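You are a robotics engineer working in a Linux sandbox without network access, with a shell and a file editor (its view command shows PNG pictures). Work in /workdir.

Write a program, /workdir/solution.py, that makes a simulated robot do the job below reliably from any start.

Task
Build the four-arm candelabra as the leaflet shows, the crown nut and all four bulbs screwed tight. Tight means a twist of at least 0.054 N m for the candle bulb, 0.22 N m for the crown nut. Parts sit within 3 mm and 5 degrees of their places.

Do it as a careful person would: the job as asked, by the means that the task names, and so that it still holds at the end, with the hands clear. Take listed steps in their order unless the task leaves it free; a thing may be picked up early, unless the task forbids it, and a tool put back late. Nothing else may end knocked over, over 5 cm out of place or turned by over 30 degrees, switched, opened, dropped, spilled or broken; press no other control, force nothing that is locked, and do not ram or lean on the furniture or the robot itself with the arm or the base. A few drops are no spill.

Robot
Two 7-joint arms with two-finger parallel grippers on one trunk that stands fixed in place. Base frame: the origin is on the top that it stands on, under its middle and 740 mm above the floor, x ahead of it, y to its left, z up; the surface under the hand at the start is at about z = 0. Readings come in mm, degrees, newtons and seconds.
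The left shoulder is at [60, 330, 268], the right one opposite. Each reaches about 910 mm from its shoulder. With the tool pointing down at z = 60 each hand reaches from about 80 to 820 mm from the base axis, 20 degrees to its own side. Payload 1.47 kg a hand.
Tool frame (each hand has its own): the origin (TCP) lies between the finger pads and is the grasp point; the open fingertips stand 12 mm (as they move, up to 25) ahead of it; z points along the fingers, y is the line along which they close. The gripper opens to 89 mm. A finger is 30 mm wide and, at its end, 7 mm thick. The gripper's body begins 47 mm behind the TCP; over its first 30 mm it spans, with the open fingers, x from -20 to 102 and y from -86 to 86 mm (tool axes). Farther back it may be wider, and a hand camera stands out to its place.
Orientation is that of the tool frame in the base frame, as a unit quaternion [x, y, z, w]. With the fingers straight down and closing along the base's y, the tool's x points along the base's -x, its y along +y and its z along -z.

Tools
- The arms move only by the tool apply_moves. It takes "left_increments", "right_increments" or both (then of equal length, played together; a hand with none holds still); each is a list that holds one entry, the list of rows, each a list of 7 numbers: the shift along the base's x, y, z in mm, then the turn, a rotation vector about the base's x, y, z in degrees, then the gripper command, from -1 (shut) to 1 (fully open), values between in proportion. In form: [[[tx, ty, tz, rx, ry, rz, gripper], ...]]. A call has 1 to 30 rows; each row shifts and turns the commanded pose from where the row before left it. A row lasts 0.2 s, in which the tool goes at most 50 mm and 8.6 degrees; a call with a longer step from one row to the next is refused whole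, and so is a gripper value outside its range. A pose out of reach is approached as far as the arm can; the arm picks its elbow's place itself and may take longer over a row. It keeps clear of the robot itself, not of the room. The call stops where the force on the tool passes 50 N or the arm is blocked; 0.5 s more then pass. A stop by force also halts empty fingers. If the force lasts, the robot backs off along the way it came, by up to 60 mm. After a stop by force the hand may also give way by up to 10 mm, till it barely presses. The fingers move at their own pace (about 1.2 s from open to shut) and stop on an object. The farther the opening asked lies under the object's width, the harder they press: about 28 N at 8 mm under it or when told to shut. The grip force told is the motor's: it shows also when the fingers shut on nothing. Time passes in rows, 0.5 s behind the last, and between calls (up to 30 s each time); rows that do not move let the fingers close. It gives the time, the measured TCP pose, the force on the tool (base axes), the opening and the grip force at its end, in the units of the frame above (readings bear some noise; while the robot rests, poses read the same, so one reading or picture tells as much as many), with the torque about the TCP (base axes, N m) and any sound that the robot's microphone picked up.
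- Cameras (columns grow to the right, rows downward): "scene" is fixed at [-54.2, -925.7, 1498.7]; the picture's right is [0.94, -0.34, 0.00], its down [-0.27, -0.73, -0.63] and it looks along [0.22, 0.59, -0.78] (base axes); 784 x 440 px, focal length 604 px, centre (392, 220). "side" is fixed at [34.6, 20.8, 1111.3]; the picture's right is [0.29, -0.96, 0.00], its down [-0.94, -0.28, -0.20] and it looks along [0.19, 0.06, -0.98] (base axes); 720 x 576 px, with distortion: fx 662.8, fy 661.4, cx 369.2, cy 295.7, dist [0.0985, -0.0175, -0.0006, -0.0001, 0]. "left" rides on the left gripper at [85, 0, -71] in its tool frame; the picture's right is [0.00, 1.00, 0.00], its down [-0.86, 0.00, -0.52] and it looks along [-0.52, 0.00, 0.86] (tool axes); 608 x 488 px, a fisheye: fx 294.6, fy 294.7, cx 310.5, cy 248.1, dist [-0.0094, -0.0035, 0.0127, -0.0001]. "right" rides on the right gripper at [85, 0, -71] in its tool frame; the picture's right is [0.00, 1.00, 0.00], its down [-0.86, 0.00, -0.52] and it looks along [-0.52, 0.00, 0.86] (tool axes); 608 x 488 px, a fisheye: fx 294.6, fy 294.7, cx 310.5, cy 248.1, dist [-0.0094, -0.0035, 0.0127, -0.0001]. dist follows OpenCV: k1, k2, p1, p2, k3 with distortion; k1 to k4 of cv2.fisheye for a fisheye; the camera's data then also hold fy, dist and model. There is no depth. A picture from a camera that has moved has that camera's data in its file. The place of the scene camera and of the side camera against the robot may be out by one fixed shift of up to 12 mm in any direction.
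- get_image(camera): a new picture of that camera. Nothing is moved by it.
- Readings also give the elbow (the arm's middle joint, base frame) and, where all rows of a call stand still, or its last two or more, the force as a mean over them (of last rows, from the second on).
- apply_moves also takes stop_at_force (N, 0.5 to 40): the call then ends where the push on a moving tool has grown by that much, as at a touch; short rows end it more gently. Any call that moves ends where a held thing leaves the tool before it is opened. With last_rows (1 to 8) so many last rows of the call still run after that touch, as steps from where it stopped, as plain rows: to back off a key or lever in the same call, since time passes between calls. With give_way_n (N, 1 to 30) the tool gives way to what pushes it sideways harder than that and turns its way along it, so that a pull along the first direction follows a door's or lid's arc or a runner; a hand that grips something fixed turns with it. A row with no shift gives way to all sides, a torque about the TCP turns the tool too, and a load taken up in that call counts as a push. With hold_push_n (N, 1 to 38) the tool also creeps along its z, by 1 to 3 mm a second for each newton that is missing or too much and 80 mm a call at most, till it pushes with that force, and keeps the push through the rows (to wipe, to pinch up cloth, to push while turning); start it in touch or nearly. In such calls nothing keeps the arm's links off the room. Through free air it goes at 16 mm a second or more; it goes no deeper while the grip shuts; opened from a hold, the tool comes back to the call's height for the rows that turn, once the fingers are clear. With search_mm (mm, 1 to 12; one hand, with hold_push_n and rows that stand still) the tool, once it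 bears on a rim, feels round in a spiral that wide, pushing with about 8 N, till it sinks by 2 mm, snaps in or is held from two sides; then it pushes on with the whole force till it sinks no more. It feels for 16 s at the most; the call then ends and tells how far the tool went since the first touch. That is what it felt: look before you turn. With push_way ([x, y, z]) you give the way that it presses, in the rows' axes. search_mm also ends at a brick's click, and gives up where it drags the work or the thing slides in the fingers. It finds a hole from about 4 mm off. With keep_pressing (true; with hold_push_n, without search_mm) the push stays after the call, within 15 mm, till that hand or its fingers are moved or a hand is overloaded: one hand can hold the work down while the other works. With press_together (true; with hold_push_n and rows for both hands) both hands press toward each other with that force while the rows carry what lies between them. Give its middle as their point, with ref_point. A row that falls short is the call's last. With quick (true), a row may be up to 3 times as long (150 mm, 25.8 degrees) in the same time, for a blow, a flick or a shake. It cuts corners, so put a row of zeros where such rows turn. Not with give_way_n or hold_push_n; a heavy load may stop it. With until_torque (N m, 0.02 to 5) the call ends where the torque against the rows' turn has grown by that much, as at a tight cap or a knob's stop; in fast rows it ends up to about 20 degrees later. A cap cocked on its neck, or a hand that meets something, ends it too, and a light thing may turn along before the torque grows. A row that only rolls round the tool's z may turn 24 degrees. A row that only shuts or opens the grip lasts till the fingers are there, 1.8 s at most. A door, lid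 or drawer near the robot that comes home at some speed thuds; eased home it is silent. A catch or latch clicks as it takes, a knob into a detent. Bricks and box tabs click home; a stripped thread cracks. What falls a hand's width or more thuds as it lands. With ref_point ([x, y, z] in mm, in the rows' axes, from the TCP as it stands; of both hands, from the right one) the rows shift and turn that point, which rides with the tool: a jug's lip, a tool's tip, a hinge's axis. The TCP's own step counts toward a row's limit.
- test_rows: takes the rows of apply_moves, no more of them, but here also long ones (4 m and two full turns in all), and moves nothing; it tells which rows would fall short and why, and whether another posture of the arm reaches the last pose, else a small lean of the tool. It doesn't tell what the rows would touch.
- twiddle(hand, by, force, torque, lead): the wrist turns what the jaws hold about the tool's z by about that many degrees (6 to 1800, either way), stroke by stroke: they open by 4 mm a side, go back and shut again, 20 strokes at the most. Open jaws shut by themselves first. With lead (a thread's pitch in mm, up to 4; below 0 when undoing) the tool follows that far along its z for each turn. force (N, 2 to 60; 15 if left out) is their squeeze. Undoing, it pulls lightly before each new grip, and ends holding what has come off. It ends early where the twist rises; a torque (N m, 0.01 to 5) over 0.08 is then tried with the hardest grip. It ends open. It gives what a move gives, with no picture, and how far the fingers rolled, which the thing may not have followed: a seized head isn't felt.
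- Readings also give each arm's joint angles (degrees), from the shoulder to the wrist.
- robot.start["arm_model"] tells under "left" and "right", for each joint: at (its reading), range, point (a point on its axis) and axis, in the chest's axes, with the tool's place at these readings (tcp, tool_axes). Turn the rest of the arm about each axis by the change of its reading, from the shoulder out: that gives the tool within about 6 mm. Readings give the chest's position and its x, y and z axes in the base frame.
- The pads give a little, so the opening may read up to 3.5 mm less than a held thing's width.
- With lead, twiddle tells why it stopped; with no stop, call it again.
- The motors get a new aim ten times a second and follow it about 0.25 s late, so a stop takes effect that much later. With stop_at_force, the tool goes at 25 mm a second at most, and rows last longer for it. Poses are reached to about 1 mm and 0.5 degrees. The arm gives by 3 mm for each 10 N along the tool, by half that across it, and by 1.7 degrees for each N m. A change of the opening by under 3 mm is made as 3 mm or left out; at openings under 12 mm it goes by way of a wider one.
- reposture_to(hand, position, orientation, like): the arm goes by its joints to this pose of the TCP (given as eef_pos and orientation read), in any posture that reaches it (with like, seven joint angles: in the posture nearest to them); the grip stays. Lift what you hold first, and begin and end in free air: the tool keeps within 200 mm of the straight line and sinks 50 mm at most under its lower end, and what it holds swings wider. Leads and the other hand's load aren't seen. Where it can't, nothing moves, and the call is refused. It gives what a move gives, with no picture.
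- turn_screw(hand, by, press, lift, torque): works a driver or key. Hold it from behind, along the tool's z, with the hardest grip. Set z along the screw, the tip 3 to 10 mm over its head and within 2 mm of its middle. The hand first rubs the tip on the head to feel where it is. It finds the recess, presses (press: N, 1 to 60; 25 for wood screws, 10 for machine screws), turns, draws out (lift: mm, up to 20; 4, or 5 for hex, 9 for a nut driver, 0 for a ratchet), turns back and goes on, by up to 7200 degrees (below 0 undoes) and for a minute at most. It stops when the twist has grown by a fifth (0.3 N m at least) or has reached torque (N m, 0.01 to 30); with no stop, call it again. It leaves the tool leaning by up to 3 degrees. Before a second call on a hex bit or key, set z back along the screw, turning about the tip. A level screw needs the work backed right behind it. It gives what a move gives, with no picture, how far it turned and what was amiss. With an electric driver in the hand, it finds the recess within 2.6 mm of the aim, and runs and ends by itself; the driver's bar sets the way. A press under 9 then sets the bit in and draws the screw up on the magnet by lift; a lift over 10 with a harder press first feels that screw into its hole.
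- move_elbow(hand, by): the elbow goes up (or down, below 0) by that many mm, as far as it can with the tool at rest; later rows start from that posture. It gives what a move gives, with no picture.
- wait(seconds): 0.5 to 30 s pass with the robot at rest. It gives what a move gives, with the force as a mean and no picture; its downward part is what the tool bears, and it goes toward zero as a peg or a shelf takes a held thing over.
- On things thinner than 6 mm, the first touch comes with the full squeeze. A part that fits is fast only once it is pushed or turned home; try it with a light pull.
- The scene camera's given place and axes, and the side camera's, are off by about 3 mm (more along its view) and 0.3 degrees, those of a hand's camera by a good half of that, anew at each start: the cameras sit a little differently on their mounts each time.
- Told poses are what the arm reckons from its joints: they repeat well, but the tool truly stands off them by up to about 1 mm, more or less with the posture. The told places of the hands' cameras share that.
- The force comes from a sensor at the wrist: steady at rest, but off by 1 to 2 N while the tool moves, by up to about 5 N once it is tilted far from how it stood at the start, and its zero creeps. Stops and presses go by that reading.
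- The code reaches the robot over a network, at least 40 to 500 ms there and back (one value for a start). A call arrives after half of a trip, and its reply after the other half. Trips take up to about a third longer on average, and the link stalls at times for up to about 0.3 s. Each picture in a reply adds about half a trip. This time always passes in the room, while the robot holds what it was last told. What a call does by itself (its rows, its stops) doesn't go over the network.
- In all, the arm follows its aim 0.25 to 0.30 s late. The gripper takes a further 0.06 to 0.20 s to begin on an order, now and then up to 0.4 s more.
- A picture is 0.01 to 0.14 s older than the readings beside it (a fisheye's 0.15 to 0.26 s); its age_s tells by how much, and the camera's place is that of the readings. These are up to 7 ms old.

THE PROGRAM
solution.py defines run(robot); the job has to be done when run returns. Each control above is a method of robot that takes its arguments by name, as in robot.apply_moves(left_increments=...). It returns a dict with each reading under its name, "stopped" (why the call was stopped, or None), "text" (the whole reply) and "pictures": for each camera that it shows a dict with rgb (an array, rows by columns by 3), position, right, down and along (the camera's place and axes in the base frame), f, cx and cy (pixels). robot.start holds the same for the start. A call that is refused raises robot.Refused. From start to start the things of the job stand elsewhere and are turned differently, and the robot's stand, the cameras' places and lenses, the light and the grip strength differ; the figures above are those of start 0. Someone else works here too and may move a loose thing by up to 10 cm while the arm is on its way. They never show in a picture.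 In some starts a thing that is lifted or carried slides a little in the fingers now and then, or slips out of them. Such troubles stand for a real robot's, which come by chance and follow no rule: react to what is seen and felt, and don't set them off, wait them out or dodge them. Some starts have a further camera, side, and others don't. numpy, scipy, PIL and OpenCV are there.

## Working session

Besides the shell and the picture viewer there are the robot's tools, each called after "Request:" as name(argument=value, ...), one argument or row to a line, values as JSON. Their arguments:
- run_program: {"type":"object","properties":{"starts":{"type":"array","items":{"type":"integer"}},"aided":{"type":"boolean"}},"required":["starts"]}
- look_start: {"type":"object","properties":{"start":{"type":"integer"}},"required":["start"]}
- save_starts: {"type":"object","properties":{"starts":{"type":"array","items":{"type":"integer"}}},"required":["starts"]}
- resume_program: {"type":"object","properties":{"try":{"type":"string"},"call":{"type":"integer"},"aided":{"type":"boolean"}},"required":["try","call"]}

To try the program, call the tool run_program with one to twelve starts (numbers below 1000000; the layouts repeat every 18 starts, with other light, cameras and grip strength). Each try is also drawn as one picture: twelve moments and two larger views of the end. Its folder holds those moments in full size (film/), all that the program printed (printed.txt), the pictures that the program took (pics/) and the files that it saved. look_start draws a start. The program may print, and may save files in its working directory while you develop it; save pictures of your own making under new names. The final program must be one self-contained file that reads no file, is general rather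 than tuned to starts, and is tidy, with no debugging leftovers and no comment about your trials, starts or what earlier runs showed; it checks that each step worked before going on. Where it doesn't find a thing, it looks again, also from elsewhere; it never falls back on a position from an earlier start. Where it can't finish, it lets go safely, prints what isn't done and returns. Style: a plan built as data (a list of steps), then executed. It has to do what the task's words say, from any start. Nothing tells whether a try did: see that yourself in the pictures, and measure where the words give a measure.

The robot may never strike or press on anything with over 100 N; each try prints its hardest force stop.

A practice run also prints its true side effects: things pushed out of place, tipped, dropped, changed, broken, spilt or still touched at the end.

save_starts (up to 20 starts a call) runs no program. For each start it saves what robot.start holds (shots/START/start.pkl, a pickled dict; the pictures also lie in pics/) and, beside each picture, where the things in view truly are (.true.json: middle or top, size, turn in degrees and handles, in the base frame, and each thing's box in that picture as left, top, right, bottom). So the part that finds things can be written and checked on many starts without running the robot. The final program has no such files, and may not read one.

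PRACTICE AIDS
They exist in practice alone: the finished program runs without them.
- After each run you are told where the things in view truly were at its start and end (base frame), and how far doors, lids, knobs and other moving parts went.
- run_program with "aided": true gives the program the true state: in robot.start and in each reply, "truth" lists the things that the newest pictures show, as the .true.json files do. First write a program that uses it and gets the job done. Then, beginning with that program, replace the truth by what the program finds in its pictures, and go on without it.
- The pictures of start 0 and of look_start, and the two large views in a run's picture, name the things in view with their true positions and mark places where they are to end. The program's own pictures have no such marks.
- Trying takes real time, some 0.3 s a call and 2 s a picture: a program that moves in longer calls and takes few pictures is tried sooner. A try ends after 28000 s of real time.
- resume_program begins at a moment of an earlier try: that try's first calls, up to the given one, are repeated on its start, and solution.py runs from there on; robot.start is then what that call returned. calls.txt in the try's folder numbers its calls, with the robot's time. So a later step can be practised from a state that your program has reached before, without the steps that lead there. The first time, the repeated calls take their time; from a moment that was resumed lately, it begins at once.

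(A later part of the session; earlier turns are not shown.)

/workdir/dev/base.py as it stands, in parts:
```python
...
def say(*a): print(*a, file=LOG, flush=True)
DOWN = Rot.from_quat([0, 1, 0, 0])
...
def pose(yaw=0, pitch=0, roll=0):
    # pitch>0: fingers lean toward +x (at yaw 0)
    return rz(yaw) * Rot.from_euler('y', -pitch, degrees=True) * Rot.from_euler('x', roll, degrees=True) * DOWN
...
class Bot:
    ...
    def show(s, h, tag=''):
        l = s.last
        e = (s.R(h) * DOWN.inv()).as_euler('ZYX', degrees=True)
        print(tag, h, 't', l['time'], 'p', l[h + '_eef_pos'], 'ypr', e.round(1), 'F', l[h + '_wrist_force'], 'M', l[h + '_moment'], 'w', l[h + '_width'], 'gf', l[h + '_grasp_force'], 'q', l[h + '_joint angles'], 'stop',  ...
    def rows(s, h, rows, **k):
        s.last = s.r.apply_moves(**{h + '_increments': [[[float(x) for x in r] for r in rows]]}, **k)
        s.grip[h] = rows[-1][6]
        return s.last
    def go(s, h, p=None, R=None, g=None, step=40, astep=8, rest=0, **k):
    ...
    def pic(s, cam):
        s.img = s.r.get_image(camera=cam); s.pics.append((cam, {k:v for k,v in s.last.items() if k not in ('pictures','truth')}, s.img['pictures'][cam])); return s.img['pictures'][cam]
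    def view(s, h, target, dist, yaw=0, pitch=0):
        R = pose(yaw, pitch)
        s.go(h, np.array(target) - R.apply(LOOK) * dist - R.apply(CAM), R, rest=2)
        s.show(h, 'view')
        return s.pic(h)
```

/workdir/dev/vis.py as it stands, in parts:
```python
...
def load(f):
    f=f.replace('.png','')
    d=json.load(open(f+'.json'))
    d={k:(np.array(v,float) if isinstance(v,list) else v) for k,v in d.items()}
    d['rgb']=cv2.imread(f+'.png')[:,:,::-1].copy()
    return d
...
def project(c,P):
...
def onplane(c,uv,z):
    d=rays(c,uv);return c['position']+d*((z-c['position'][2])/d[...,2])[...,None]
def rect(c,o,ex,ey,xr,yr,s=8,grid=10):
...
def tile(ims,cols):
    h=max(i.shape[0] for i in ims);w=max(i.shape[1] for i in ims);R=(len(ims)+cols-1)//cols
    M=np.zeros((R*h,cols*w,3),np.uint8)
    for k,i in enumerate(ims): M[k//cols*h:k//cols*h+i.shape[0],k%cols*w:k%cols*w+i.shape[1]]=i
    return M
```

```bash
cd /workdir; ls runs/005_start0; grep -v "^view" runs/005_start0/log.txt | cut -c1-210 | grep -vE "^(left_|chest|right_(or|jo|el|mom))" | sed 's/ q \[.*//' | head -70; grep "^view" runs/005_start0/log.txt | sed 's/F \[.*q/q/' | awk 'NR%3==0'
```

```text
calls.txt
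film
film.png
log.txt
pics
pics.pkl
printed.txt
solution.py
 right t 2.0 p [330.0, -300.3, 329.4] ypr [-0.2 -0.1  0.2] F [0.2, -0.1, -0.2] M [0.02, 0.02, 0.0] w 88.8 gf 0.0
zero right t 2.9 p [330.2, -299.8, 329.5] ypr [-0.2  0.   0.1] F [0.0, -0.1, -0.4] M [0.02, 0.0, 0.0] w 88.8 gf 0.1
zero right t 3.8 p [330.1, -299.8, 329.2] ypr [-0.2  0.   0.1] F [0.0, -0.1, -0.3] M [0.02, 0.0, 0.0] w 88.8 gf 0.0
zero right t 4.7 p [330.1, -299.9, 329.2] ypr [-0.2  0.   0.1] F [0.1, -0.3, -0.2] M [0.05, 0.01, 0.0] w 88.8 gf 0.1
step 0.1 right t 5.6 p [330.1, -299.9, 329.2] ypr [-0.2  0.   0.1] F [0.1, -0.2, -0.3] M [0.03, 0.01, 0.0] w 88.8 gf 0.0
step 0.1 right t 6.5 p [330.1, -299.9, 329.2] ypr [-0.2  0.   0.1] F [0.1, -0.2, -0.3] M [0.03, 0.01, 0.0] w 88.8 gf 0.1
step 0.2 right t 7.4 p [330.1, -299.8, 330.5] ypr [-0.1  0.   0.1] F [0.2, -0.1, 0.0] M [0.02, 0.03, 0.0] w 88.8 gf 0.1
step 0.2 right t 8.3 p [330.1, -299.9, 330.5] ypr [-0.2  0.   0.1] F [0.2, -0.2, -0.1] M [0.04, 0.02, 0.0] w 88.8 gf 0.1
step 0.5 right t 9.2 p [331.4, -299.3, 330.4] ypr [-0.1  0.   0.1] F [0.0, -0.4, -0.1] M [0.06, -0.01, 0.0] w 88.8 gf 0.0
step -0.5 right t 10.1 p [330.2, -299.9, 330.6] ypr [-0.2 -0.1  0.1] F [0.1, -0.3, 0.0] M [0.05, 0.02, 0.0] w 88.8 gf 0.0
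step -0.2 right t 11.1 p [330.3, -299.8, 330.4] ypr [-0.2  0.   0.1] F [0.1, -0.4, 0.1] M [0.06, 0.02, 0.0] w 88.8 gf 0.2
step 1 right t 12.0 p [331.5, -299.3, 331.4] ypr [-0.1  0.   0.1] F [-0.1, -0.1, 0.0] M [0.01, -0.03, 0.0] w 88.8 gf 0.0
step -1 right t 12.9 p [330.1, -299.8, 330.6] ypr [-0.2 -0.1  0.1] F [-0.1, -0.1, 0.0] M [0.01, -0.01, 0.01] w 88.8 gf 0.1
+40 right t 13.8 p [370.8, -299.6, 330.4] ypr [-0.2  0.1  0.1] F [-0.1, -0.3, 0.1] M [0.04, -0.03, 0.0] w 88.8 gf 0.0
-40 right t 14.7 p [330.8, -300.2, 330.0] ypr [-0.1 -0.2  0.1] F [0.1, -0.3, 0.1] M [0.06, 0.02, 0.01] w 88.8 gf 0.1
+40 right t 15.6 p [370.7, -299.8, 330.2] ypr [-0.2  0.1  0.1] F [0.1, -0.2, -0.4] M [0.02, 0.0, 0.0] w 88.8 gf 0.1
-40 right t 16.6 p [330.0, -300.4, 330.1] ypr [-0.2 -0.1  0.1] F [0.2, -0.1, 0.0] M [0.0, 0.02, 0.0] w 88.8 gf 0.0
+40 right t 17.5 p [370.4, -299.7, 329.9] ypr [-0.1  0.1  0.1] F [0.0, -0.1, -0.3] M [0.0, -0.01, 0.0] w 88.8 gf 0.0
-40 right t 18.4 p [329.9, -300.3, 330.5] ypr [-0.2 -0.2  0.1] F [0.1, -0.6, -0.2] M [0.1, 0.02, 0.01] w 88.8 gf 0.1
+40 right t 19.3 p [371.0, -299.8, 330.5] ypr [-0.1  0.1  0.1] F [0.1, -0.1, -0.1] M [0.01, 0.0, 0.01] w 88.8 gf 0.0
-40 right t 20.2 p [330.7, -300.0, 329.9] ypr [-0.2 -0.2  0.1] F [0.5, -0.1, 0.4] M [0.02, 0.07, 0.0] w 88.8 gf 0.1
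{'stopped': None, 'text': "right hand would fall short: row 1 (row 1: the arm would meet the robot's body; short by 276.0 mm and 0.0 degrees; no clear posture reaches the last pose from here)", 'right hand woul
{'stopped': None, 'text': 'every row is in reach', 'every row is in reach': '', 'pictures': {}}
{'stopped': None, 'text': 'every row is in reach', 'every row is in reach': '', 'pictures': {}}
grip 0.5 left t 72.3 p [300.8, 80.3, 280.7] ypr [-0.2  0.1  0.1] F [0.2, 0.3, 0.0] M [-0.05, 0.03, 0.0] w 66.8 gf 0.0
grip 0 left t 74.8 p [300.8, 80.3, 280.7] ypr [-0.2  0.1  0.1] F [0.2, 0.5, 0.0] M [-0.08, 0.03, 0.0] w 44.8 gf 0.0
grip -0.5 left t 77.2 p [300.8, 80.3, 280.7] ypr [-0.2  0.1  0.1] F [0.1, 0.4, -0.4] M [-0.07, 0.02, 0.0] w 22.0 gf 0.0
grip -1 left t 79.6 p [300.8, 80.3, 280.7] ypr [-0.2  0.1  0.1] F [0.2, 0.3, -0.3] M [-0.05, 0.03, 0.0] w 0.0 gf 22.9
grip 1 left t 82.8 p [300.8, 80.3, 280.6] ypr [-0.2  0.1  0.1] F [0.0, 0.4, -0.2] M [-0.07, 0.0, 0.0] w 88.8 gf 0.1
grip 0.5 right t 129.6 p [300.2, 80.2, 280.1] ypr [-0.   0.2 -0.2] F [0.2, 0.2, 0.4] M [-0.02, 0.03, 0.01] w 66.8 gf 0.0
grip 0 right t 132.2 p [300.2, 80.2, 280.1] ypr [-0.   0.2 -0.2] F [0.1, 0.1, 0.3] M [-0.02, 0.01, 0.01] w 44.8 gf 0.0
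grip -0.5 right t 134.8 p [300.2, 80.2, 280.1] ypr [-0.   0.2 -0.2] F [0.1, 0.0, 0.3] M [0.0, 0.01, 0.01] w 22.0 gf 0.0
grip -1 right t 137.2 p [300.2, 80.2, 280.0] ypr [-0.   0.2 -0.2] F [0.2, -0.1, 0.3] M [0.01, 0.03, 0.01] w 0.0 gf 22.8
grip 1 right t 140.4 p [300.2, 80.3, 279.9] ypr [-0.   0.2 -0.2] F [0.0, 0.0, 0.4] M [0.0, 0.0, 0.01] w 88.8 gf 0.1
touch g 1 right t 149.4 p [330.7, -299.6, 11.7] ypr [ 0.  -0.2 -0.1] F [0.3, -1.0, 1.5] M [0.09, 0.04, 0.01] w 88.8 gf 0.0
time: 149.4
right_eef_pos: [330.7, -299.6, 11.7]
right_wrist_force: [0.3, -1.0, 1.5]
right_width: 88.8
right_grasp_force: 0.0
right joints allow a turn about the tool's z of: [290.0, -50.0]
stopped in row 2 (right hand): the force on the tool changed by as much as was asked; the commanded pose now lies on the row's line, as far along as the tool got
touch g 0 right t 153.7 p [329.7, -300.1, 23.2] ypr [ 0.  -0.1 -0.1] F [0.2, -0.5, 1.9] M [0.06, 0.05, 0.01] w 44.4 gf 0.2
time: 153.7
right_eef_pos: [329.7, -300.1, 23.2]
right_wrist_force: [0.2, -0.5, 1.9]
right_width: 44.4
right_grasp_force: 0.2
right joints allow a turn about the tool's z of: [290.0, -50.0]
stopped in row 1 (right hand): the force on the tool changed by as much as was asked; the commanded pose now lies on the row's line, as far along as the tool got
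touch g -0.6 right t 157.8 p [329.6, -299.9, 24.8] ypr [ 0.  -0.1 -0.1] F [-0.3, 0.2, 1.0] M [-0.03, -0.05, 0.01] w 17.2 gf 0.0
time: 157.8
right_eef_pos: [329.6, -299.9, 24.8]
right_wrist_force: [-0.3, 0.2, 1.0]
right_width: 17.2
right_grasp_force: 0.0
right joints allow a turn about the tool's z of: [290.0, -50.0]
stopped in row 2 (right hand): the force on the tool changed by as much as was asked; the commanded pose now lies on the row's line, as far along as the tool got
touch g -1 right t 161.7 p [330.4, -299.8, 24.0] ypr [ 0.  -0.1 -0.1] F [0.3, -0.2, 0.8] M [0.0, 0.02, 0.01] w 0.0 gf 20.8
time: 161.7
right_eef_pos: [330.4, -299.8, 24.0]
right_wrist_force: [0.3, -0.2, 0.8]
right_width: 0.0
right_grasp_force: 20.8
right joints allow a turn about the tool's z of: [290.0, -50.0]
stopped in row 1 (right hand): the force on the tool changed by as much as was asked; the commanded pose now lies on the row's line, as far along as the tool got
view left t 28.9 p [253.8, 79.8, 157.3] ypr [ 0.2  0.2 -0.3] q [90.6, -31.3, -37.8, 152.6, -22.4, 55.1, -109.5] stop None
view left t 36.6 p [301.7, 123.5, 233.6] ypr [-59.8  -0.1  -0.4] q [100.2, -48.3, -47.5, 141.8, -34.0, 77.8, -167.6] stop None
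view left t 45.9 p [302.1, 36.6, 234.3] ypr [59.9  0.  -0.3] q [84.7, -20.6, -30.9, 133.5, -11.6, 64.7, -59.8] stop None
view left t 53.4 p [352.3, 37.1, 232.9] ypr [120.1  -0.3   0. ] q [74.1, -11.9, -27.2, 127.3, -6.1, 63.7, -9.8] stop None
view left t 61.0 p [376.1, 71.5, 234.4] ypr [ 1.697e+02 -2.000e-01 -1.000e-01] q [67.5, -13.0, -26.3, 128.1, -6.3, 64.0, 34.3] stop None
view right t 89.2 p [277.8, 79.4, 234.5] ypr [ 0.2 -0.   0.2] q [51.9, -1.4, 9.9, 117.5, 0.4, 63.7, -118.5] stop None
view right t 94.5 p [294.1, 140.2, 157.4] ypr [-0.1  0.   0.1] q [52.4, 14.8, 12.0, 110.7, -3.6, 54.7, -113.9] stop None
view right t 104.2 p [325.5, 77.2, 157.5] ypr [59.7  0.1 -0.1] q [163.9, -40.9, -94.7, 116.6, -45.1, 67.4, -151.0] stop None
view right t 110.2 p [297.3, 63.3, 225.3] ypr [ 1.055e+02 -1.000e-01  1.000e-01] q [175.0, -89.7, -59.5, 112.1, -77.1, 117.9, -175.1] stop None
view right t 114.3 p [295.7, 60.2, 222.9] ypr [106.5  -0.5  -0.2] q [174.9, -91.6, -58.6, 113.5, -78.2, 118.8, -175.6] stop None
view right t 123.3 p [325.2, 82.0, 157.0] ypr [-40.2  -0.1   0. ] q [167.3, -73.6, -79.3, 113.0, -70.8, 93.0, -37.4] stop None
```

```bash
cd /workdir; cat > dev/t2.py <<'E'
import sys;sys.path.insert(0,'dev')
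from vis import *
import pickle
from scipy.spatial.transform import Rotation as Rot
from scipy.optimize import least_squares
P=pickle.load(open('runs/005_start0/pics.pkl','rb'))
def rz(a): return Rot.from_euler('z',a,degrees=True)
ims=[];obs={'left':[],'right':[]}
for h,rd,c in P:
    R=Rot.from_quat(rd[h+'_orientation']);p=np.array(rd[h+'_eef_pos'])
    if rd[h+'_width']<80: continue
    s=6
    im=rect(c,[327,80,83],[1,0,0],[0,1,0],(-40,40),(-40,40),s,0)
    g=im[...,2].astype(np.float32)
    bg=cv2.morphologyEx(g,cv2.MORPH_CLOSE,np.ones((14*s+1,14*s+1),np.uint8))
    d=np.clip(1-g/bg,0,1)
    pts=[]
    for k in range(4):
        e=rz(-72+90*k).apply([21,0,0]);
        m=(d>0.33).astype(np.uint8)
        n,lab,st,cen=cv2.connectedComponentsWithStats(m)
        q=np.array([(e[0]+40)*s,(40-e[1])*s])
        best=[i for i in range(1,n) if 80<st[i,4]/s/s<125 and np.linalg.norm(cen[i]-q)<7*s]
        if best:
            x=cen[best[0]];w=np.array([327+x[0]/s-40,80+40-x[1]/s,83]);pts.append((k,project(c,w)))
            cv2.circle(im,tuple(x.astype(int)),3,(0,255,0),-1)
    obs[h].append((c,R,p,pts));ims.append(cv2.resize(im,None,fx=.5,fy=.5))
cv2.imwrite('v/a.png',tile(ims,8))
for h in obs:
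    O=obs[h]
    c,R,p,_=O[0];print(h,'cam in tool',R.inv().apply(c['position']-p).round(2),R.inv().apply(c['along']).round(4))
    def cam(c,R,x):
        c=dict(c);c['position']=c['position']+R.apply(x[:3]);W=R*Rot.from_rotvec(x[3:6],degrees=True)*R.inv()
        for k in('right','down','along'):c[k]=W.apply(c[k])
        c['f']=c['f']*(1+x[11]/100);c['fy']=c['fy']*(1+x[11]/100)
        return c
    def res(x,fr):
        r=[]
        for c,R,p,pts in O:
            c=cam(c,R,x)
            for k,uv in pts:
                w=x[6:9]+rz(x[9]+90*k).apply([x[10],0,0]);r+=list(project(c,w)-uv)
        return np.r_[r,x[:3]*.05,x[3:6]*.1,x[11]*fr]
    for fr in (100,0.01):
        x0=np.r_[np.zeros(6),327,80,83,-72,21,0]
        s=least_squares(res,x0,args=(fr,),loss='soft_l1');print(s.x.round(2),'rms',np.sqrt(np.mean(s.fun**2)).round(3))
    for c,R,p,pts in O:
        c2=cam(c,R,s.x);x=s.x
        e=[onplane(c2,uv,x[8])-(x[6:9]+rz(x[9]+90*k).apply([x[10],0,0])) for k,uv in pts]
        if e: print('  ',p.round(0),len(e),np.mean(e,0)[:2].round(2),np.std(e,0)[:2].round(2))
E
python3 dev/t2.py
```

```text
left cam in tool [ 85.56  -0.33 -70.27] [-5.173e-01  7.000e-04  8.558e-01]
[-3.1000e-01  4.7000e-01 -2.4100e+00 -2.1000e-01 -2.0000e-02  7.0000e-02
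  3.2705e+02  7.9310e+01  8.7580e+01 -7.2410e+01  2.0930e+01  0.0000e+00] rms 0.729
[-2.0000e-01  4.7000e-01 -2.4300e+00 -2.1000e-01 -2.0000e-02  7.0000e-02
  3.2705e+02  7.9310e+01  8.7400e+01 -7.2400e+01  2.0940e+01  1.1000e-01] rms 0.728
   [277.  80. 234.] 4 [0.27 0.22] [0.05 0.34]
   [324.  81. 158.] 4 [0.12 0.16] [0.08 0.41]
   [254.  80. 157.] 3 [0.02 0.06] [0.02 0.05]
   [294. 139. 157.] 3 [0.12 0.11] [0.1  0.08]
   [294.  20. 158.] 3 [-0.07  0.07] [0.04 0.06]
   [302. 124. 234.] 3 [-0.01 -0.18] [0.06 0.05]
   [326.  83. 158.] 4 [-1.04  0.76] [1.6  1.63]
   [291. 143. 157.] 3 [-0.32 -0.04] [0.02 0.03]
   [302.  37. 234.] 4 [ 0.08 -0.03] [0.16 0.12]
   [325.  78. 158.] 4 [-0.01  0.06] [0.15 0.07]
   [290.  16. 158.] 4 [0.13 0.24] [0.08 0.04]
   [352.  37. 233.] 4 [ 0.52 -0.8 ] [0.58 1.35]
   [328.  78. 158.] 4 [ 0.1  -0.13] [0.36 0.06]
   [363.  16. 157.] 3 [-0.07  0.14] [0.11 0.07]
   [376.  72. 234.] 3 [0.22 0.25] [0.01 0.04]
   [329.  79. 157.] 3 [-0.04 -0.24] [0.05 0.04]
   [400.  67. 157.] 3 [ 0.21 -0.11] [0.05 0.02]
   [301.  80. 281.] 4 [0.05 0.22] [0.08 0.11]
right cam in tool [ 83.7   -0.68 -70.6 ] [-5.177e-01 -3.000e-04  8.556e-01]
[-2.2700e+00  2.5600e+00  1.1400e+00  4.3000e-01 -2.3000e-01 -2.5000e-01
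  3.2946e+02  7.9210e+01  8.6350e+01 -7.2180e+01  2.0970e+01 -0.0000e+00] rms 0.495
[-3.0100e+00  2.5400e+00  1.8100e+00  4.2000e-01 -2.5000e-01 -2.5000e-01
  3.2947e+02  7.9210e+01  8.6990e+01 -7.2190e+01  2.0980e+01 -7.2000e-01] rms 0.493
   [278.  79. 234.] 4 [0.35 0.32] [0.1 0.3]
   [324.  80. 158.] 4 [0.   0.38] [0.05 0.39]
   [254.  80. 157.] 3 [-0.07  0.4 ] [0.08 0.06]
   [294. 140. 157.] 4 [0.28 0.28] [0.1  0.09]
   [294.  20. 157.] 3 [-0.34  0.23] [0.03 0.03]
   [301.  38. 235.] 4 [0.71 0.03] [0.1  0.08]
   [326.  77. 158.] 4 [ 0.94 -0.01] [0.07 0.1 ]
   [291.  17. 157.] 4 [0.65 0.47] [0.18 0.07]
   [298.  64. 227.] 4 [-0.19 -0.04] [0.05 0.11]
   [297.  63. 225.] 4 [-0.28 -0.16] [0.03 0.03]
   [298.  62. 223.] 4 [ 0.08 -0.41] [0.04 0.07]
   [296.  61. 223.] 4 [-0.18 -0.42] [0.04 0.09]
   [296.  60. 223.] 4 [-0.32 -0.18] [0.07 0.1 ]
   [296.  60. 223.] 4 [-0.24 -0.09] [0.05 0.08]
   [288. 112. 235.] 4 [-0.56 -0.32] [0.12 0.2 ]
   [325.  82. 157.] 4 [-0.42 -0.04] [0.11 0.03]
   [271. 126. 157.] 4 [-0.07 -0.1 ] [0.15 0.35]
   [300.  80. 280.] 4 [-0.09 -0.67] [0.03 0.11]
```

View /workdir/v/a.png

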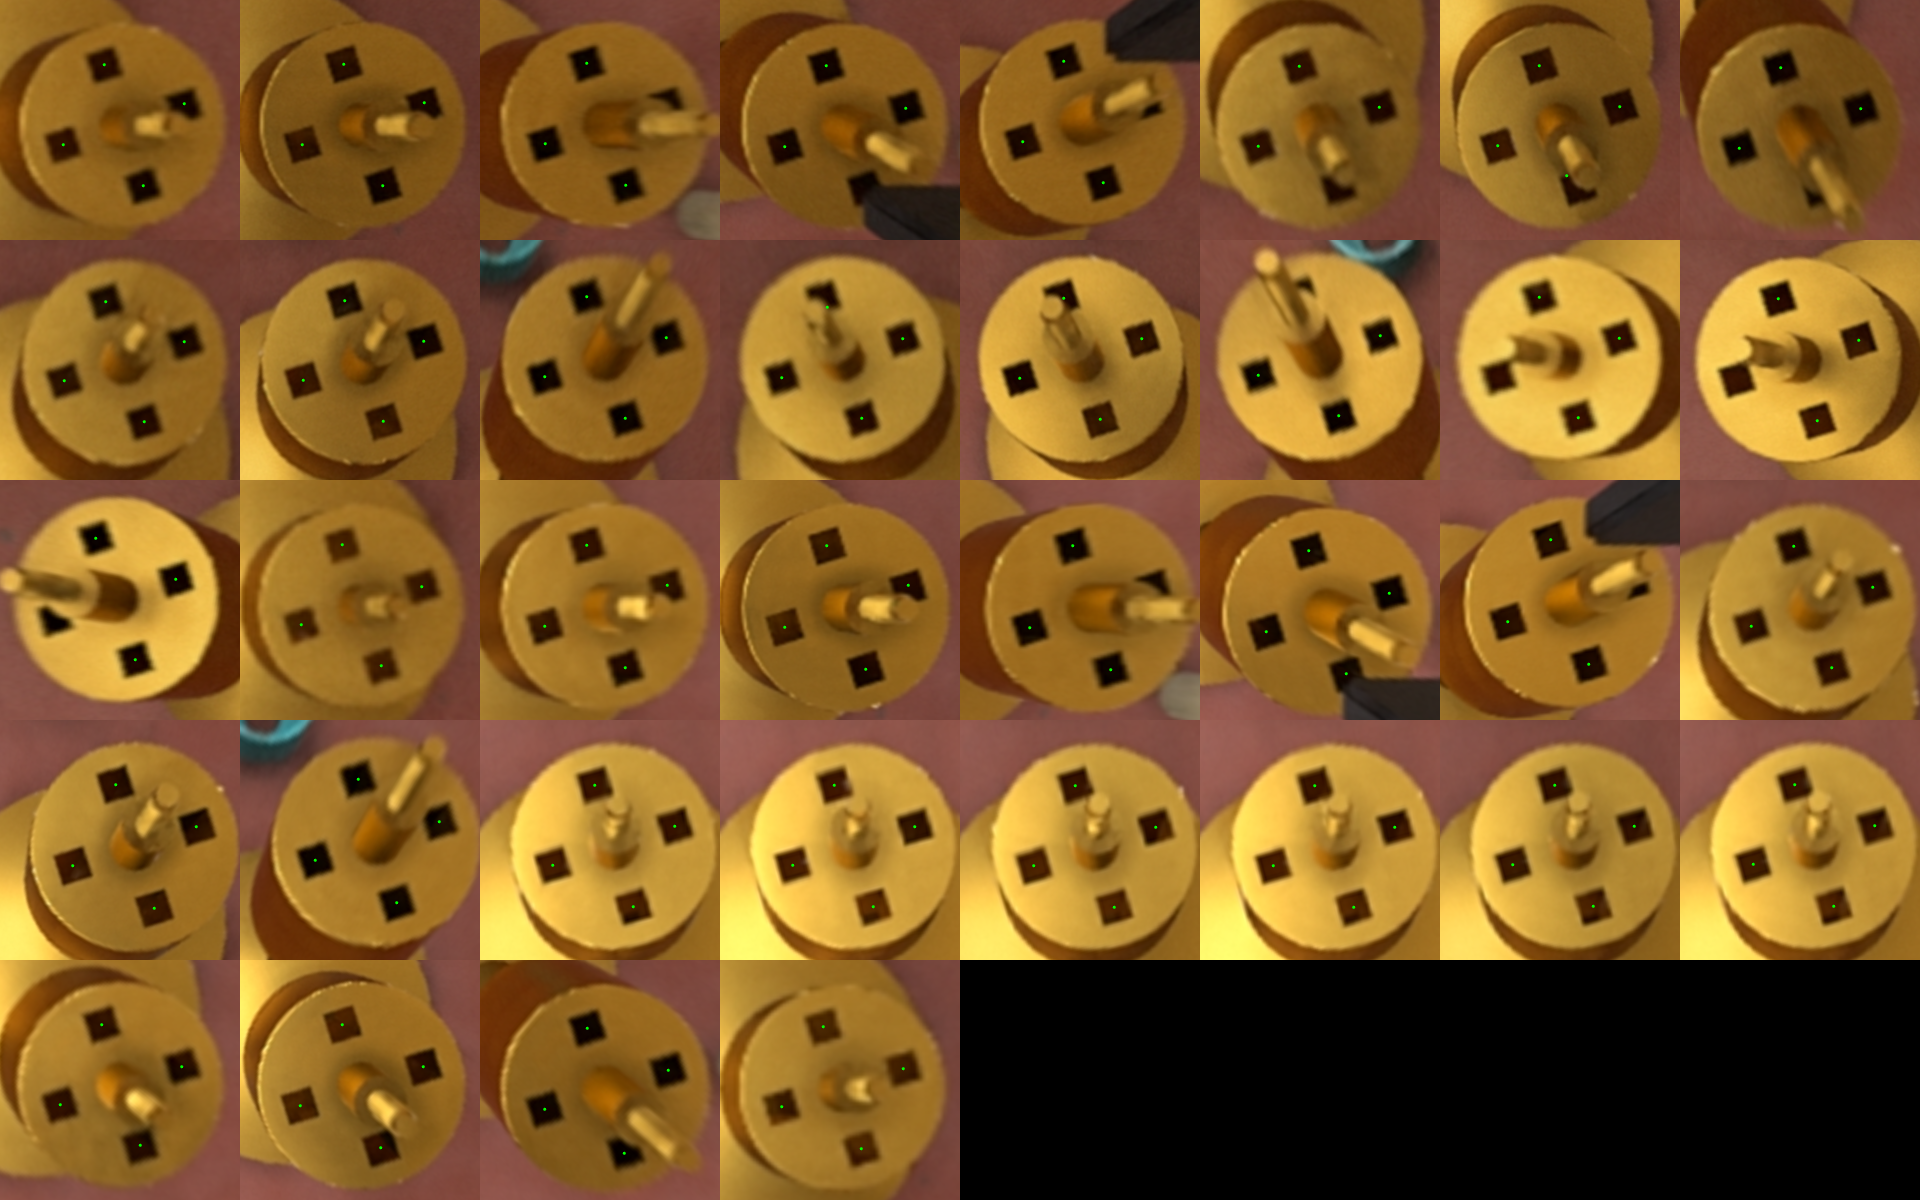

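```bash
cd /workdir; cat > dev/t3.py <<'E'
import sys;sys.path.insert(0,'dev')
from vis import *
import pickle
from scipy.spatial.transform import Rotation as Rot
P=pickle.load(open('runs/005_start0/pics.pkl','rb'))
ims=[]
def tool(c,R,p):
    c=dict(c);c['position']=R.inv().apply(c['position']-p)
    for k in('right','down','along'):c[k]=R.inv().apply(c[k])
    return c
for h,rd,c in P:
    if h=='left' and abs(rd[h+'_eef_pos'][2]-280)<2:
        R=Rot.from_quat(rd[h+'_orientation']);p=np.array(rd[h+'_eef_pos'])
        c=tool(c,R,p);c['rgb']=(255*(c['rgb']/255.)**.6).astype(np.uint8)
        ims.append(rect(c,[15,0,0],[0,-1,0],[0,0,-1],(-65,65),(-35,50),7.5))
cv2.imwrite('v/a.png',tile([ims[i] for i in (4,1,2,3)],2))
for s in range(18):
    d=pickle.load(open(f'shots/{s}/start.pkl','rb'))
    o=''
    for h in('left','right'):
        c=tool(d['pictures'][h],Rot.from_quat(d[h+'_orientation']),np.array(d[h+'_eef_pos']))
        o+=f"{c['position'].round(1)} {c['along'].round(3)} {c['f']} {c['cx']} {c['cy']} {c['rgb'].shape[:2]} w{d[h+'_width']}| "
    print(s,o,c['dist'])
E
python3 dev/t3.py
```

```text
0 [ 85.5  -0.3 -70.6] [-0.517  0.001  0.856] 294.6 310.5 248.1 (488, 608) w88.8| [ 83.8  -0.9 -70.2] [-0.518  0.002  0.856] 294.6 310.5 248.1 (488, 608) w88.8|  [-0.0094 -0.0035  0.0127 -0.0001]
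1 [ 85.5   0.1 -70.2] [-0.517 -0.001  0.856] 294.6 310.5 248.1 (488, 608) w88.8| [ 84.2  -0.3 -70.7] [-0.516 -0.     0.856] 294.6 310.5 248.1 (488, 608) w88.8|  [-0.0094 -0.0035  0.0127 -0.0001]
2 [ 85.4   0.7 -70.5] [-0.516 -0.     0.856] 294.6 310.5 248.1 (488, 608) w88.8| [ 86.1  -0.8 -70.3] [-0.516 -0.001  0.857] 294.6 310.5 248.1 (488, 608) w88.8|  [-0.0094 -0.0035  0.0127 -0.0001]
3 [ 84.9  -0.7 -70.3] [-0.518 -0.001  0.855] 294.6 310.5 248.1 (488, 608) w88.9| [ 84.1   0.5 -70.4] [-0.519 -0.002  0.855] 294.6 310.5 248.1 (488, 608) w88.9|  [-0.0094 -0.0035  0.0127 -0.0001]
4 [ 85.8   0.5 -70.2] [-0.518 -0.002  0.856] 294.6 310.5 248.1 (488, 608) w88.9| [ 85.5  -1.4 -70.4] [-0.518 -0.001  0.856] 294.6 310.5 248.1 (488, 608) w88.9|  [-0.0094 -0.0035  0.0127 -0.0001]
5 [ 85.2   0.1 -70.5] [-0.518  0.001  0.856] 294.6 310.5 248.1 (488, 608) w88.9| [ 85.7  -0.7 -70.5] [-0.518 -0.     0.855] 294.6 310.5 248.1 (488, 608) w88.9|  [-0.0094 -0.0035  0.0127 -0.0001]
6 [ 85.4   0.4 -70.4] [-0.517  0.001  0.856] 294.6 310.5 248.1 (488, 608) w88.8| [ 85.1  -0.8 -70.6] [-0.517  0.     0.856] 294.6 310.5 248.1 (488, 608) w88.8|  [-0.0094 -0.0035  0.0127 -0.0001]
7 [ 84.5  -0.2 -70.4] [-0.516 -0.001  0.856] 294.6 310.5 248.1 (488, 608) w88.8| [ 84.6   1.3 -70.5] [-0.516 -0.001  0.857] 294.6 310.5 248.1 (488, 608) w88.8|  [-0.0094 -0.0035  0.0127 -0.0001]
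8 [ 85.6  -0.2 -70. ] [-0.518 -0.001  0.856] 294.6 310.5 248.1 (488, 608) w88.8| [ 84.4  -1.  -70.5] [-0.518 -0.001  0.856] 294.6 310.5 248.1 (488, 608) w88.8|  [-0.0094 -0.0035  0.0127 -0.0001]
9 [ 84.6   0.1 -70.2] [-0.517 -0.     0.856] 294.6 310.5 248.1 (488, 608) w88.7| [ 85.5   0.8 -70.5] [-0.516 -0.002  0.856] 294.6 310.5 248.1 (488, 608) w88.7|  [-0.0094 -0.0035  0.0127 -0.0001]
10 [ 85.1  -0.  -70.5] [-0.517  0.002  0.856] 294.6 310.5 248.1 (488, 608) w88.8| [ 84.5  -0.8 -70.7] [-0.518  0.     0.856] 294.6 310.5 248.1 (488, 608) w88.8|  [-0.0094 -0.0035  0.0127 -0.0001]
11 [ 84.7  -0.4 -70.1] [-0.516  0.     0.857] 294.6 310.5 248.1 (488, 608) w88.7| [ 84.    1.1 -70.7] [-0.515 -0.     0.857] 294.6 310.5 248.1 (488, 608) w88.7|  [-0.0094 -0.0035  0.0127 -0.0001]
12 [ 84.7   0.6 -70.3] [-0.518 -0.001  0.855] 294.6 310.5 248.1 (488, 608) w88.7| [ 86.   -0.1 -70.5] [-0.518 -0.     0.855] 294.6 310.5 248.1 (488, 608) w88.7|  [-0.0094 -0.0035  0.0127 -0.0001]
13 [ 84.8   0.6 -70.6] [-0.517 -0.002  0.856] 294.6 310.5 248.1 (488, 608) w89.0| [ 86.5   0.1 -70.6] [-0.517 -0.002  0.856] 294.6 310.5 248.1 (488, 608) w89.0|  [-0.0094 -0.0035  0.0127 -0.0001]
14 [ 84.6  -0.6 -70.1] [-0.518  0.002  0.856] 294.6 310.5 248.1 (488, 608) w88.8| [ 84.4   0.7 -70.3] [-0.517  0.002  0.856] 294.6 310.5 248.1 (488, 608) w88.8|  [-0.0094 -0.0035  0.0127 -0.0001]
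15 [ 85.3  -0.8 -70. ] [-0.518  0.     0.855] 294.6 310.5 248.1 (488, 608) w88.8| [ 84.1  -0.4 -70.2] [-0.518  0.     0.855] 294.6 310.5 248.1 (488, 608) w88.8|  [-0.0094 -0.0035  0.0127 -0.0001]
16 [ 84.4   0.3 -70.2] [-0.517 -0.     0.856] 294.6 310.5 248.1 (488, 608) w88.7| [ 85.9   0.8 -70.3] [-0.517 -0.     0.856] 294.6 310.5 248.1 (488, 608) w88.7|  [-0.0094 -0.0035  0.0127 -0.0001]
17 [ 84.9   0.7 -70.1] [-0.518  0.001  0.855] 294.6 310.5 248.1 (488, 608) w88.9| [ 86.2   0.2 -70.3] [-0.518  0.001  0.856] 294.6 310.5 248.1 (488, 608) w88.9|  [-0.0094 -0.0035  0.0127 -0.0001]
```

View /workdir/v/a.png

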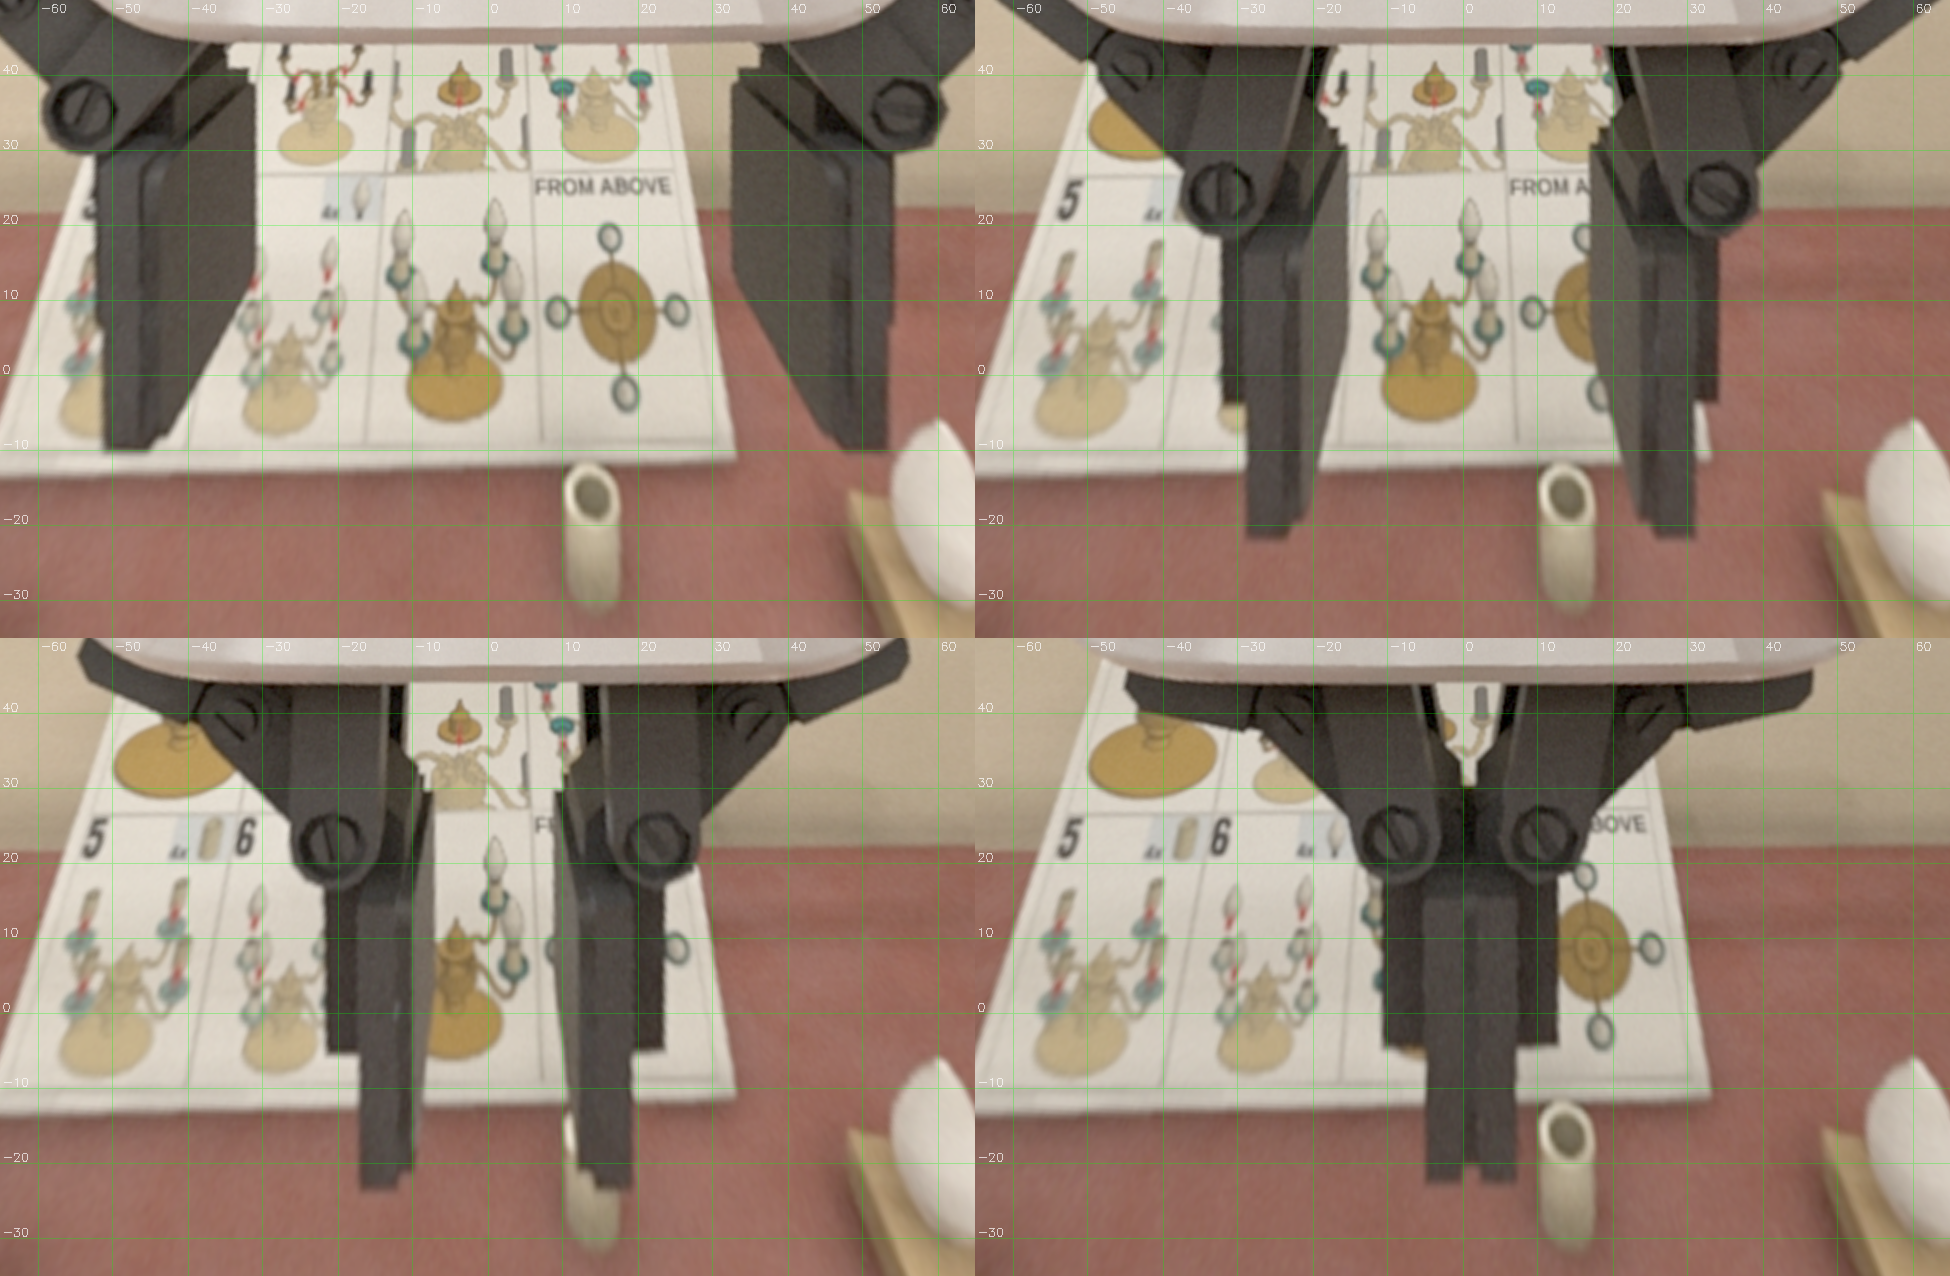

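```bash
cd /workdir; cat >> dev/vis.py <<'E'
from scipy.spatial.transform import Rotation as Rot
def tool(c,R,p):
    c=dict(c);c['position']=R.inv().apply(c['position']-p)
    for k in('right','down','along'):c[k]=R.inv().apply(c[k])
    return c
E
cat > dev/t4.py <<'E'
import sys;sys.path.insert(0,'dev')
from vis import *
import pickle
P=pickle.load(open('runs/005_start0/pics.pkl','rb'))
for h,rd,c in P[::2]:
    R=Rot.from_quat(rd[h+'_orientation']);p=np.array(rd[h+'_eef_pos'])
    t=tool(c,R,p);e=t['position']-[85,0,-70.4]
    print(h,p.round(0),round(R.as_euler('ZYX',degrees=True)[0]),e.round(2),R.apply(e).round(2),t['along'].round(4),t['right'].round(4))
E
python3 dev/t4.py
```

```text
left [277.  80. 234.] -180 [ 0.56 -0.33  0.13] [-0.56 -0.33 -0.13] [-5.173e-01  7.000e-04  8.558e-01] [-3.e-04  1.e+00 -9.e-04]
left [254.  80. 157.] -180 [ 0.58 -0.28  0.04] [-0.58 -0.28 -0.04] [-0.5173  0.0011  0.8558] [ 2.0e-04  1.0e+00 -1.2e-03]
left [294.  20. 158.] 180 [ 0.82 -0.3   0.36] [-0.82 -0.3  -0.36] [-0.518   0.0015  0.8555] [ 1.4e-03  1.0e+00 -9.0e-04]
left [326.  83. 158.] 120 [-0.23 -0.8   0.23] [-0.58 -0.59 -0.23] [-0.5176  0.0018  0.8556] [ 8.0e-04  1.0e+00 -1.6e-03]
left [302.  37. 234.] -120 [0.55 0.28 0.02] [-0.51 -0.33 -0.02] [-0.5176  0.0011  0.8556] [-2.0000e-04  1.0001e+00 -1.5000e-03]
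left [290.  16. 158.] -120 [ 0.49 -0.06  0.39] [-0.19 -0.45 -0.39] [-0.5166  0.0021  0.8562] [ 2.500e-03  9.999e-01 -9.000e-04]
left [328.  78. 158.] -60 [0.27 0.73 0.32] [-0.5  -0.6  -0.32] [-5.169e-01  1.000e-04  8.560e-01] [1.5e-03 1.0e+00 8.0e-04]
left [376.  72. 234.] -10 [-0.15  0.23  0.35] [-0.19 -0.2  -0.35] [-5.162e-01  1.000e-04  8.565e-01] [1.7e-03 1.0e+00 8.0e-04]
left [400.  67. 157.] -10 [-0.59  0.4   0.04] [-0.65 -0.29 -0.04] [-0.5157  0.0009  0.8569] [ 1.1000e-03  1.0001e+00 -3.0000e-04]
left [301.  80. 281.] 180 [ 0.54 -0.3   0.27] [-0.54 -0.3  -0.27] [-5.177e-01  2.000e-04  8.556e-01] [8.e-04 1.e+00 4.e-04]
left [301.  80. 281.] 180 [ 0.54 -0.3   0.27] [-0.54 -0.3  -0.27] [-5.177e-01  1.000e-04  8.556e-01] [8.e-04 1.e+00 4.e-04]
right [278.  79. 234.] -180 [-1.3  -0.68 -0.2 ] [ 1.3  -0.68  0.2 ] [-5.177e-01 -3.000e-04  8.556e-01] [-6.e-04  1.e+00  0.e+00]
right [254.  80. 157.] 180 [-0.98 -0.73 -0.33] [ 0.98 -0.73  0.34] [-0.5177  0.0009  0.8556] [ 1.2e-03  1.0e+00 -3.0e-04]
right [294.  20. 157.] 180 [-1.   -0.79  0.2 ] [ 1.   -0.79 -0.2 ] [-0.5174  0.0009  0.8557] [ 1.6e-03  1.0e+00 -1.0e-04]
right [326.  77. 158.] -120 [-0.03 -1.83 -0.21] [ 1.6  -0.9   0.22] [-5.173e-01  3.000e-04  8.558e-01] [0.0023 0.9999 0.001 ]
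right [298.  64. 227.] -74 [ 0.75 -0.76 -0.24] [ 0.93 -0.52  0.24] [-0.5171 -0.0009  0.8559] [2.0e-04 1.0e+00 1.2e-03]
right [298.  62. 223.] -74 [ 1.4  -1.21 -0.34] [ 1.55 -1.01  0.34] [-5.169e-01 -3.000e-04  8.560e-01] [1.000e-03 9.999e-01 8.000e-04]
right [296.  60. 223.] -73 [ 1.14 -1.07  0.01] [ 1.35 -0.79 -0.02] [-5.177e-01  3.000e-04  8.556e-01] [1.e-03 1.e+00 4.e-04]
right [288. 112. 235.] 140 [-1.63  0.29  0.12] [ 1.44 -0.82 -0.14] [-0.5174  0.0011  0.8557] [-4.0e-04  1.0e+00 -1.5e-03]
right [271. 126. 157.] 140 [-1.41  0.44  0.  ] [ 1.37 -0.57  0.01] [-5.158e-01  1.000e-04  8.567e-01] [6.e-04 1.e+00 1.e-04]
right [300.  80. 280.] 180 [-1.12 -0.48 -0.26] [ 1.12 -0.48  0.26] [-5.177e-01  5.000e-04  8.556e-01] [ 8.e-04  1.e+00 -1.e-04]
right [300.  80. 280.] 180 [-1.12 -0.48 -0.26] [ 1.12 -0.48  0.26] [-5.176e-01  4.000e-04  8.556e-01] [ 7.e-04  1.e+00 -1.e-04]
```

```bash
cd /workdir && cat dev/base.py > solution.py; cat >> solution.py <<'E'

def run(robot):
    b = Bot(robot); h='left'
    def G(w): return w/44.5-1
    def u(a): return np.array([np.cos(np.radians(a)),np.sin(np.radians(a)),0])
    Z=np.array([0,0,1.])
    b.go('right', [330, -300, 330])
    S=np.array([327.6,79.7,0])
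    for (x,y),a in (((373,318),-72.4+270),((385,377),-72.4),((396,435),-72.4+90),((408,494),-72.4+180)):
        blk=np.array([x,y,0])-46.5*u(169)+[.5,.3,0]
        p=blk+8*u(169)
        R=pose(-11,-2)
        cur=(b.R(h)*DOWN.inv()).as_euler('ZYX',degrees=True)[0]
        if cur>170 or cur<-60: b.go(h,None,pose(120))
        b.go(h,p+Z*190,R,g=G(36),rest=2); b.show(h,'above'); b.pic(h)
        b.go(h,p+Z*63,R,stop_at_force=5,rest=2); b.show(h,'down'); b.pic(h)
        b.rows(h,[[0]*6+[-1]]); b.rows(h,[[0]*6+[-1]]*2); b.show(h,'shut'); b.pic(h)
        b.go(h,p+Z*100,R,step=8); b.show(h,'lift')
        b.go(h,p+Z*210,R,rest=2); b.show(h,'lift'); b.pic(h)
        yaw=(a+180+30)%360-30
        if yaw>120: b.go(h,None,pose(120))
        q=S+29*u(a)
        b.go(h,q+Z*210,pose(yaw),rest=2); b.show(h,'over'); b.pic(h)
        b.go(h,q+Z*140,pose(yaw),rest=2); b.show(h,'over'); b.pic(h)
        if a>190:
            b.view('right',S+[0,0,100],200,yaw=50,pitch=45); b.go('right',[330,-300,330],pose())
        b.go(h,q+Z*105,pose(yaw),stop_at_force=4,step=3); b.show(h,'insert'); b.pic(h)
        if b.p(h)[2]>115:
            b.rows(h,[[0]*6+[-1]]*3,hold_push_n=8,search_mm=3); b.show(h,'search'); say(b.last['text'].split('\n')[-1]); b.pic(h)
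        b.rows(h,[[0]*6+[G(26)]]); b.show(h,'open')
        b.go(h,b.p(h)+Z*100,rest=2); b.show(h,'up'); b.pic(h)
    b.go(h,None,pose(120))
    b.go(h,[330,350,300],pose(60))
    b.view('right',S+[0,0,100],260,yaw=30,pitch=30)
    pickle.dump(b.pics,open('pics.pkl','wb'))
E
```

```text
(no output)
```

Request:
run_program(
  starts=[0],
  aided=true,
)

```text
start 0: the program ran to its end; ended at 184 s after 95 calls; force stops 0; side effects: none; picture: runs/006_start0/film.png
truly, at the start (base frame, mm): candelabra stand middle [327.0, 80.0, 55.0], turned -72.0 degrees; candelabra arm middle [408.0, 494.0, 54.0], turned 169.0 degrees; enamel drip cup middle [209.0, 514.0, 7.0], turned -101.0 degrees; candle sleeve middle [470.0, 32.0, 19.0], turned -80.0 degrees; candelabra arm middle [396.0, 435.0, 54.0], turned 169.0 degrees; enamel drip cup middle [153.0, 408.0, 7.0], turned -115.0 degrees; candle sleeve middle [340.0, -88.0, 19.0], turned -114.0 degrees; candelabra arm middle [385.0, 377.0, 54.0], turned 169.0 degrees; enamel drip cup middle [140.0, 229.0, 7.0], turned -115.0 degrees; candle sleeve middle [331.0, -194.0, 19.0], turned -91.0 degrees; candelabra arm middle [373.0, 318.0, 54.0], turned 169.0 degrees; enamel drip cup middle [315.0, 218.0, 7.0], turned -85.0 degrees; candle sleeve middle [239.0, -206.0, 19.0], turned -80.0 degrees; candle bulb middle [448.0, -119.0, 51.0], turned 79.0 degrees; candle bulb middle [437.0, -178.0, 51.0], turned 79.0 degrees; candle bulb middle [426.0, -237.0, 51.0], turned 79.0 degrees
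truly, at the end (base frame, mm): candelabra stand middle [327.0, 80.0, 55.0], turned -72.0 degrees; candelabra arm middle [349.0, 167.0, 11.0], turned -170.0 degrees; enamel drip cup middle [209.0, 514.0, 7.0], turned -101.0 degrees; candle sleeve middle [470.0, 32.0, 19.0], turned -80.0 degrees; candelabra arm middle [395.0, 101.0, 113.0], turned 18.0 degrees; enamel drip cup middle [153.0, 408.0, 7.0], turned -115.0 degrees; candle sleeve middle [340.0, -88.0, 19.0], turned -114.0 degrees; candelabra arm middle [349.0, 12.0, 113.0], turned -72.0 degrees; enamel drip cup middle [140.0, 229.0, 7.0], turned -115.0 degrees; candle sleeve middle [331.0, -194.0, 19.0], turned -91.0 degrees; candelabra arm middle [231.0, 119.0, 11.0], turned -108.0 degrees; enamel drip cup middle [318.0, 225.0, 7.0], turned -83.0 degrees; candle sleeve middle [239.0, -206.0, 19.0], turned -80.0 degrees; candle bulb middle [448.0, -119.0, 51.0], turned 79.0 degrees; candle bulb middle [437.0, -178.0, 51.0], turned 79.0 degrees; candle bulb middle [426.0, -237.0, 51.0], turned 79.0 degrees
```

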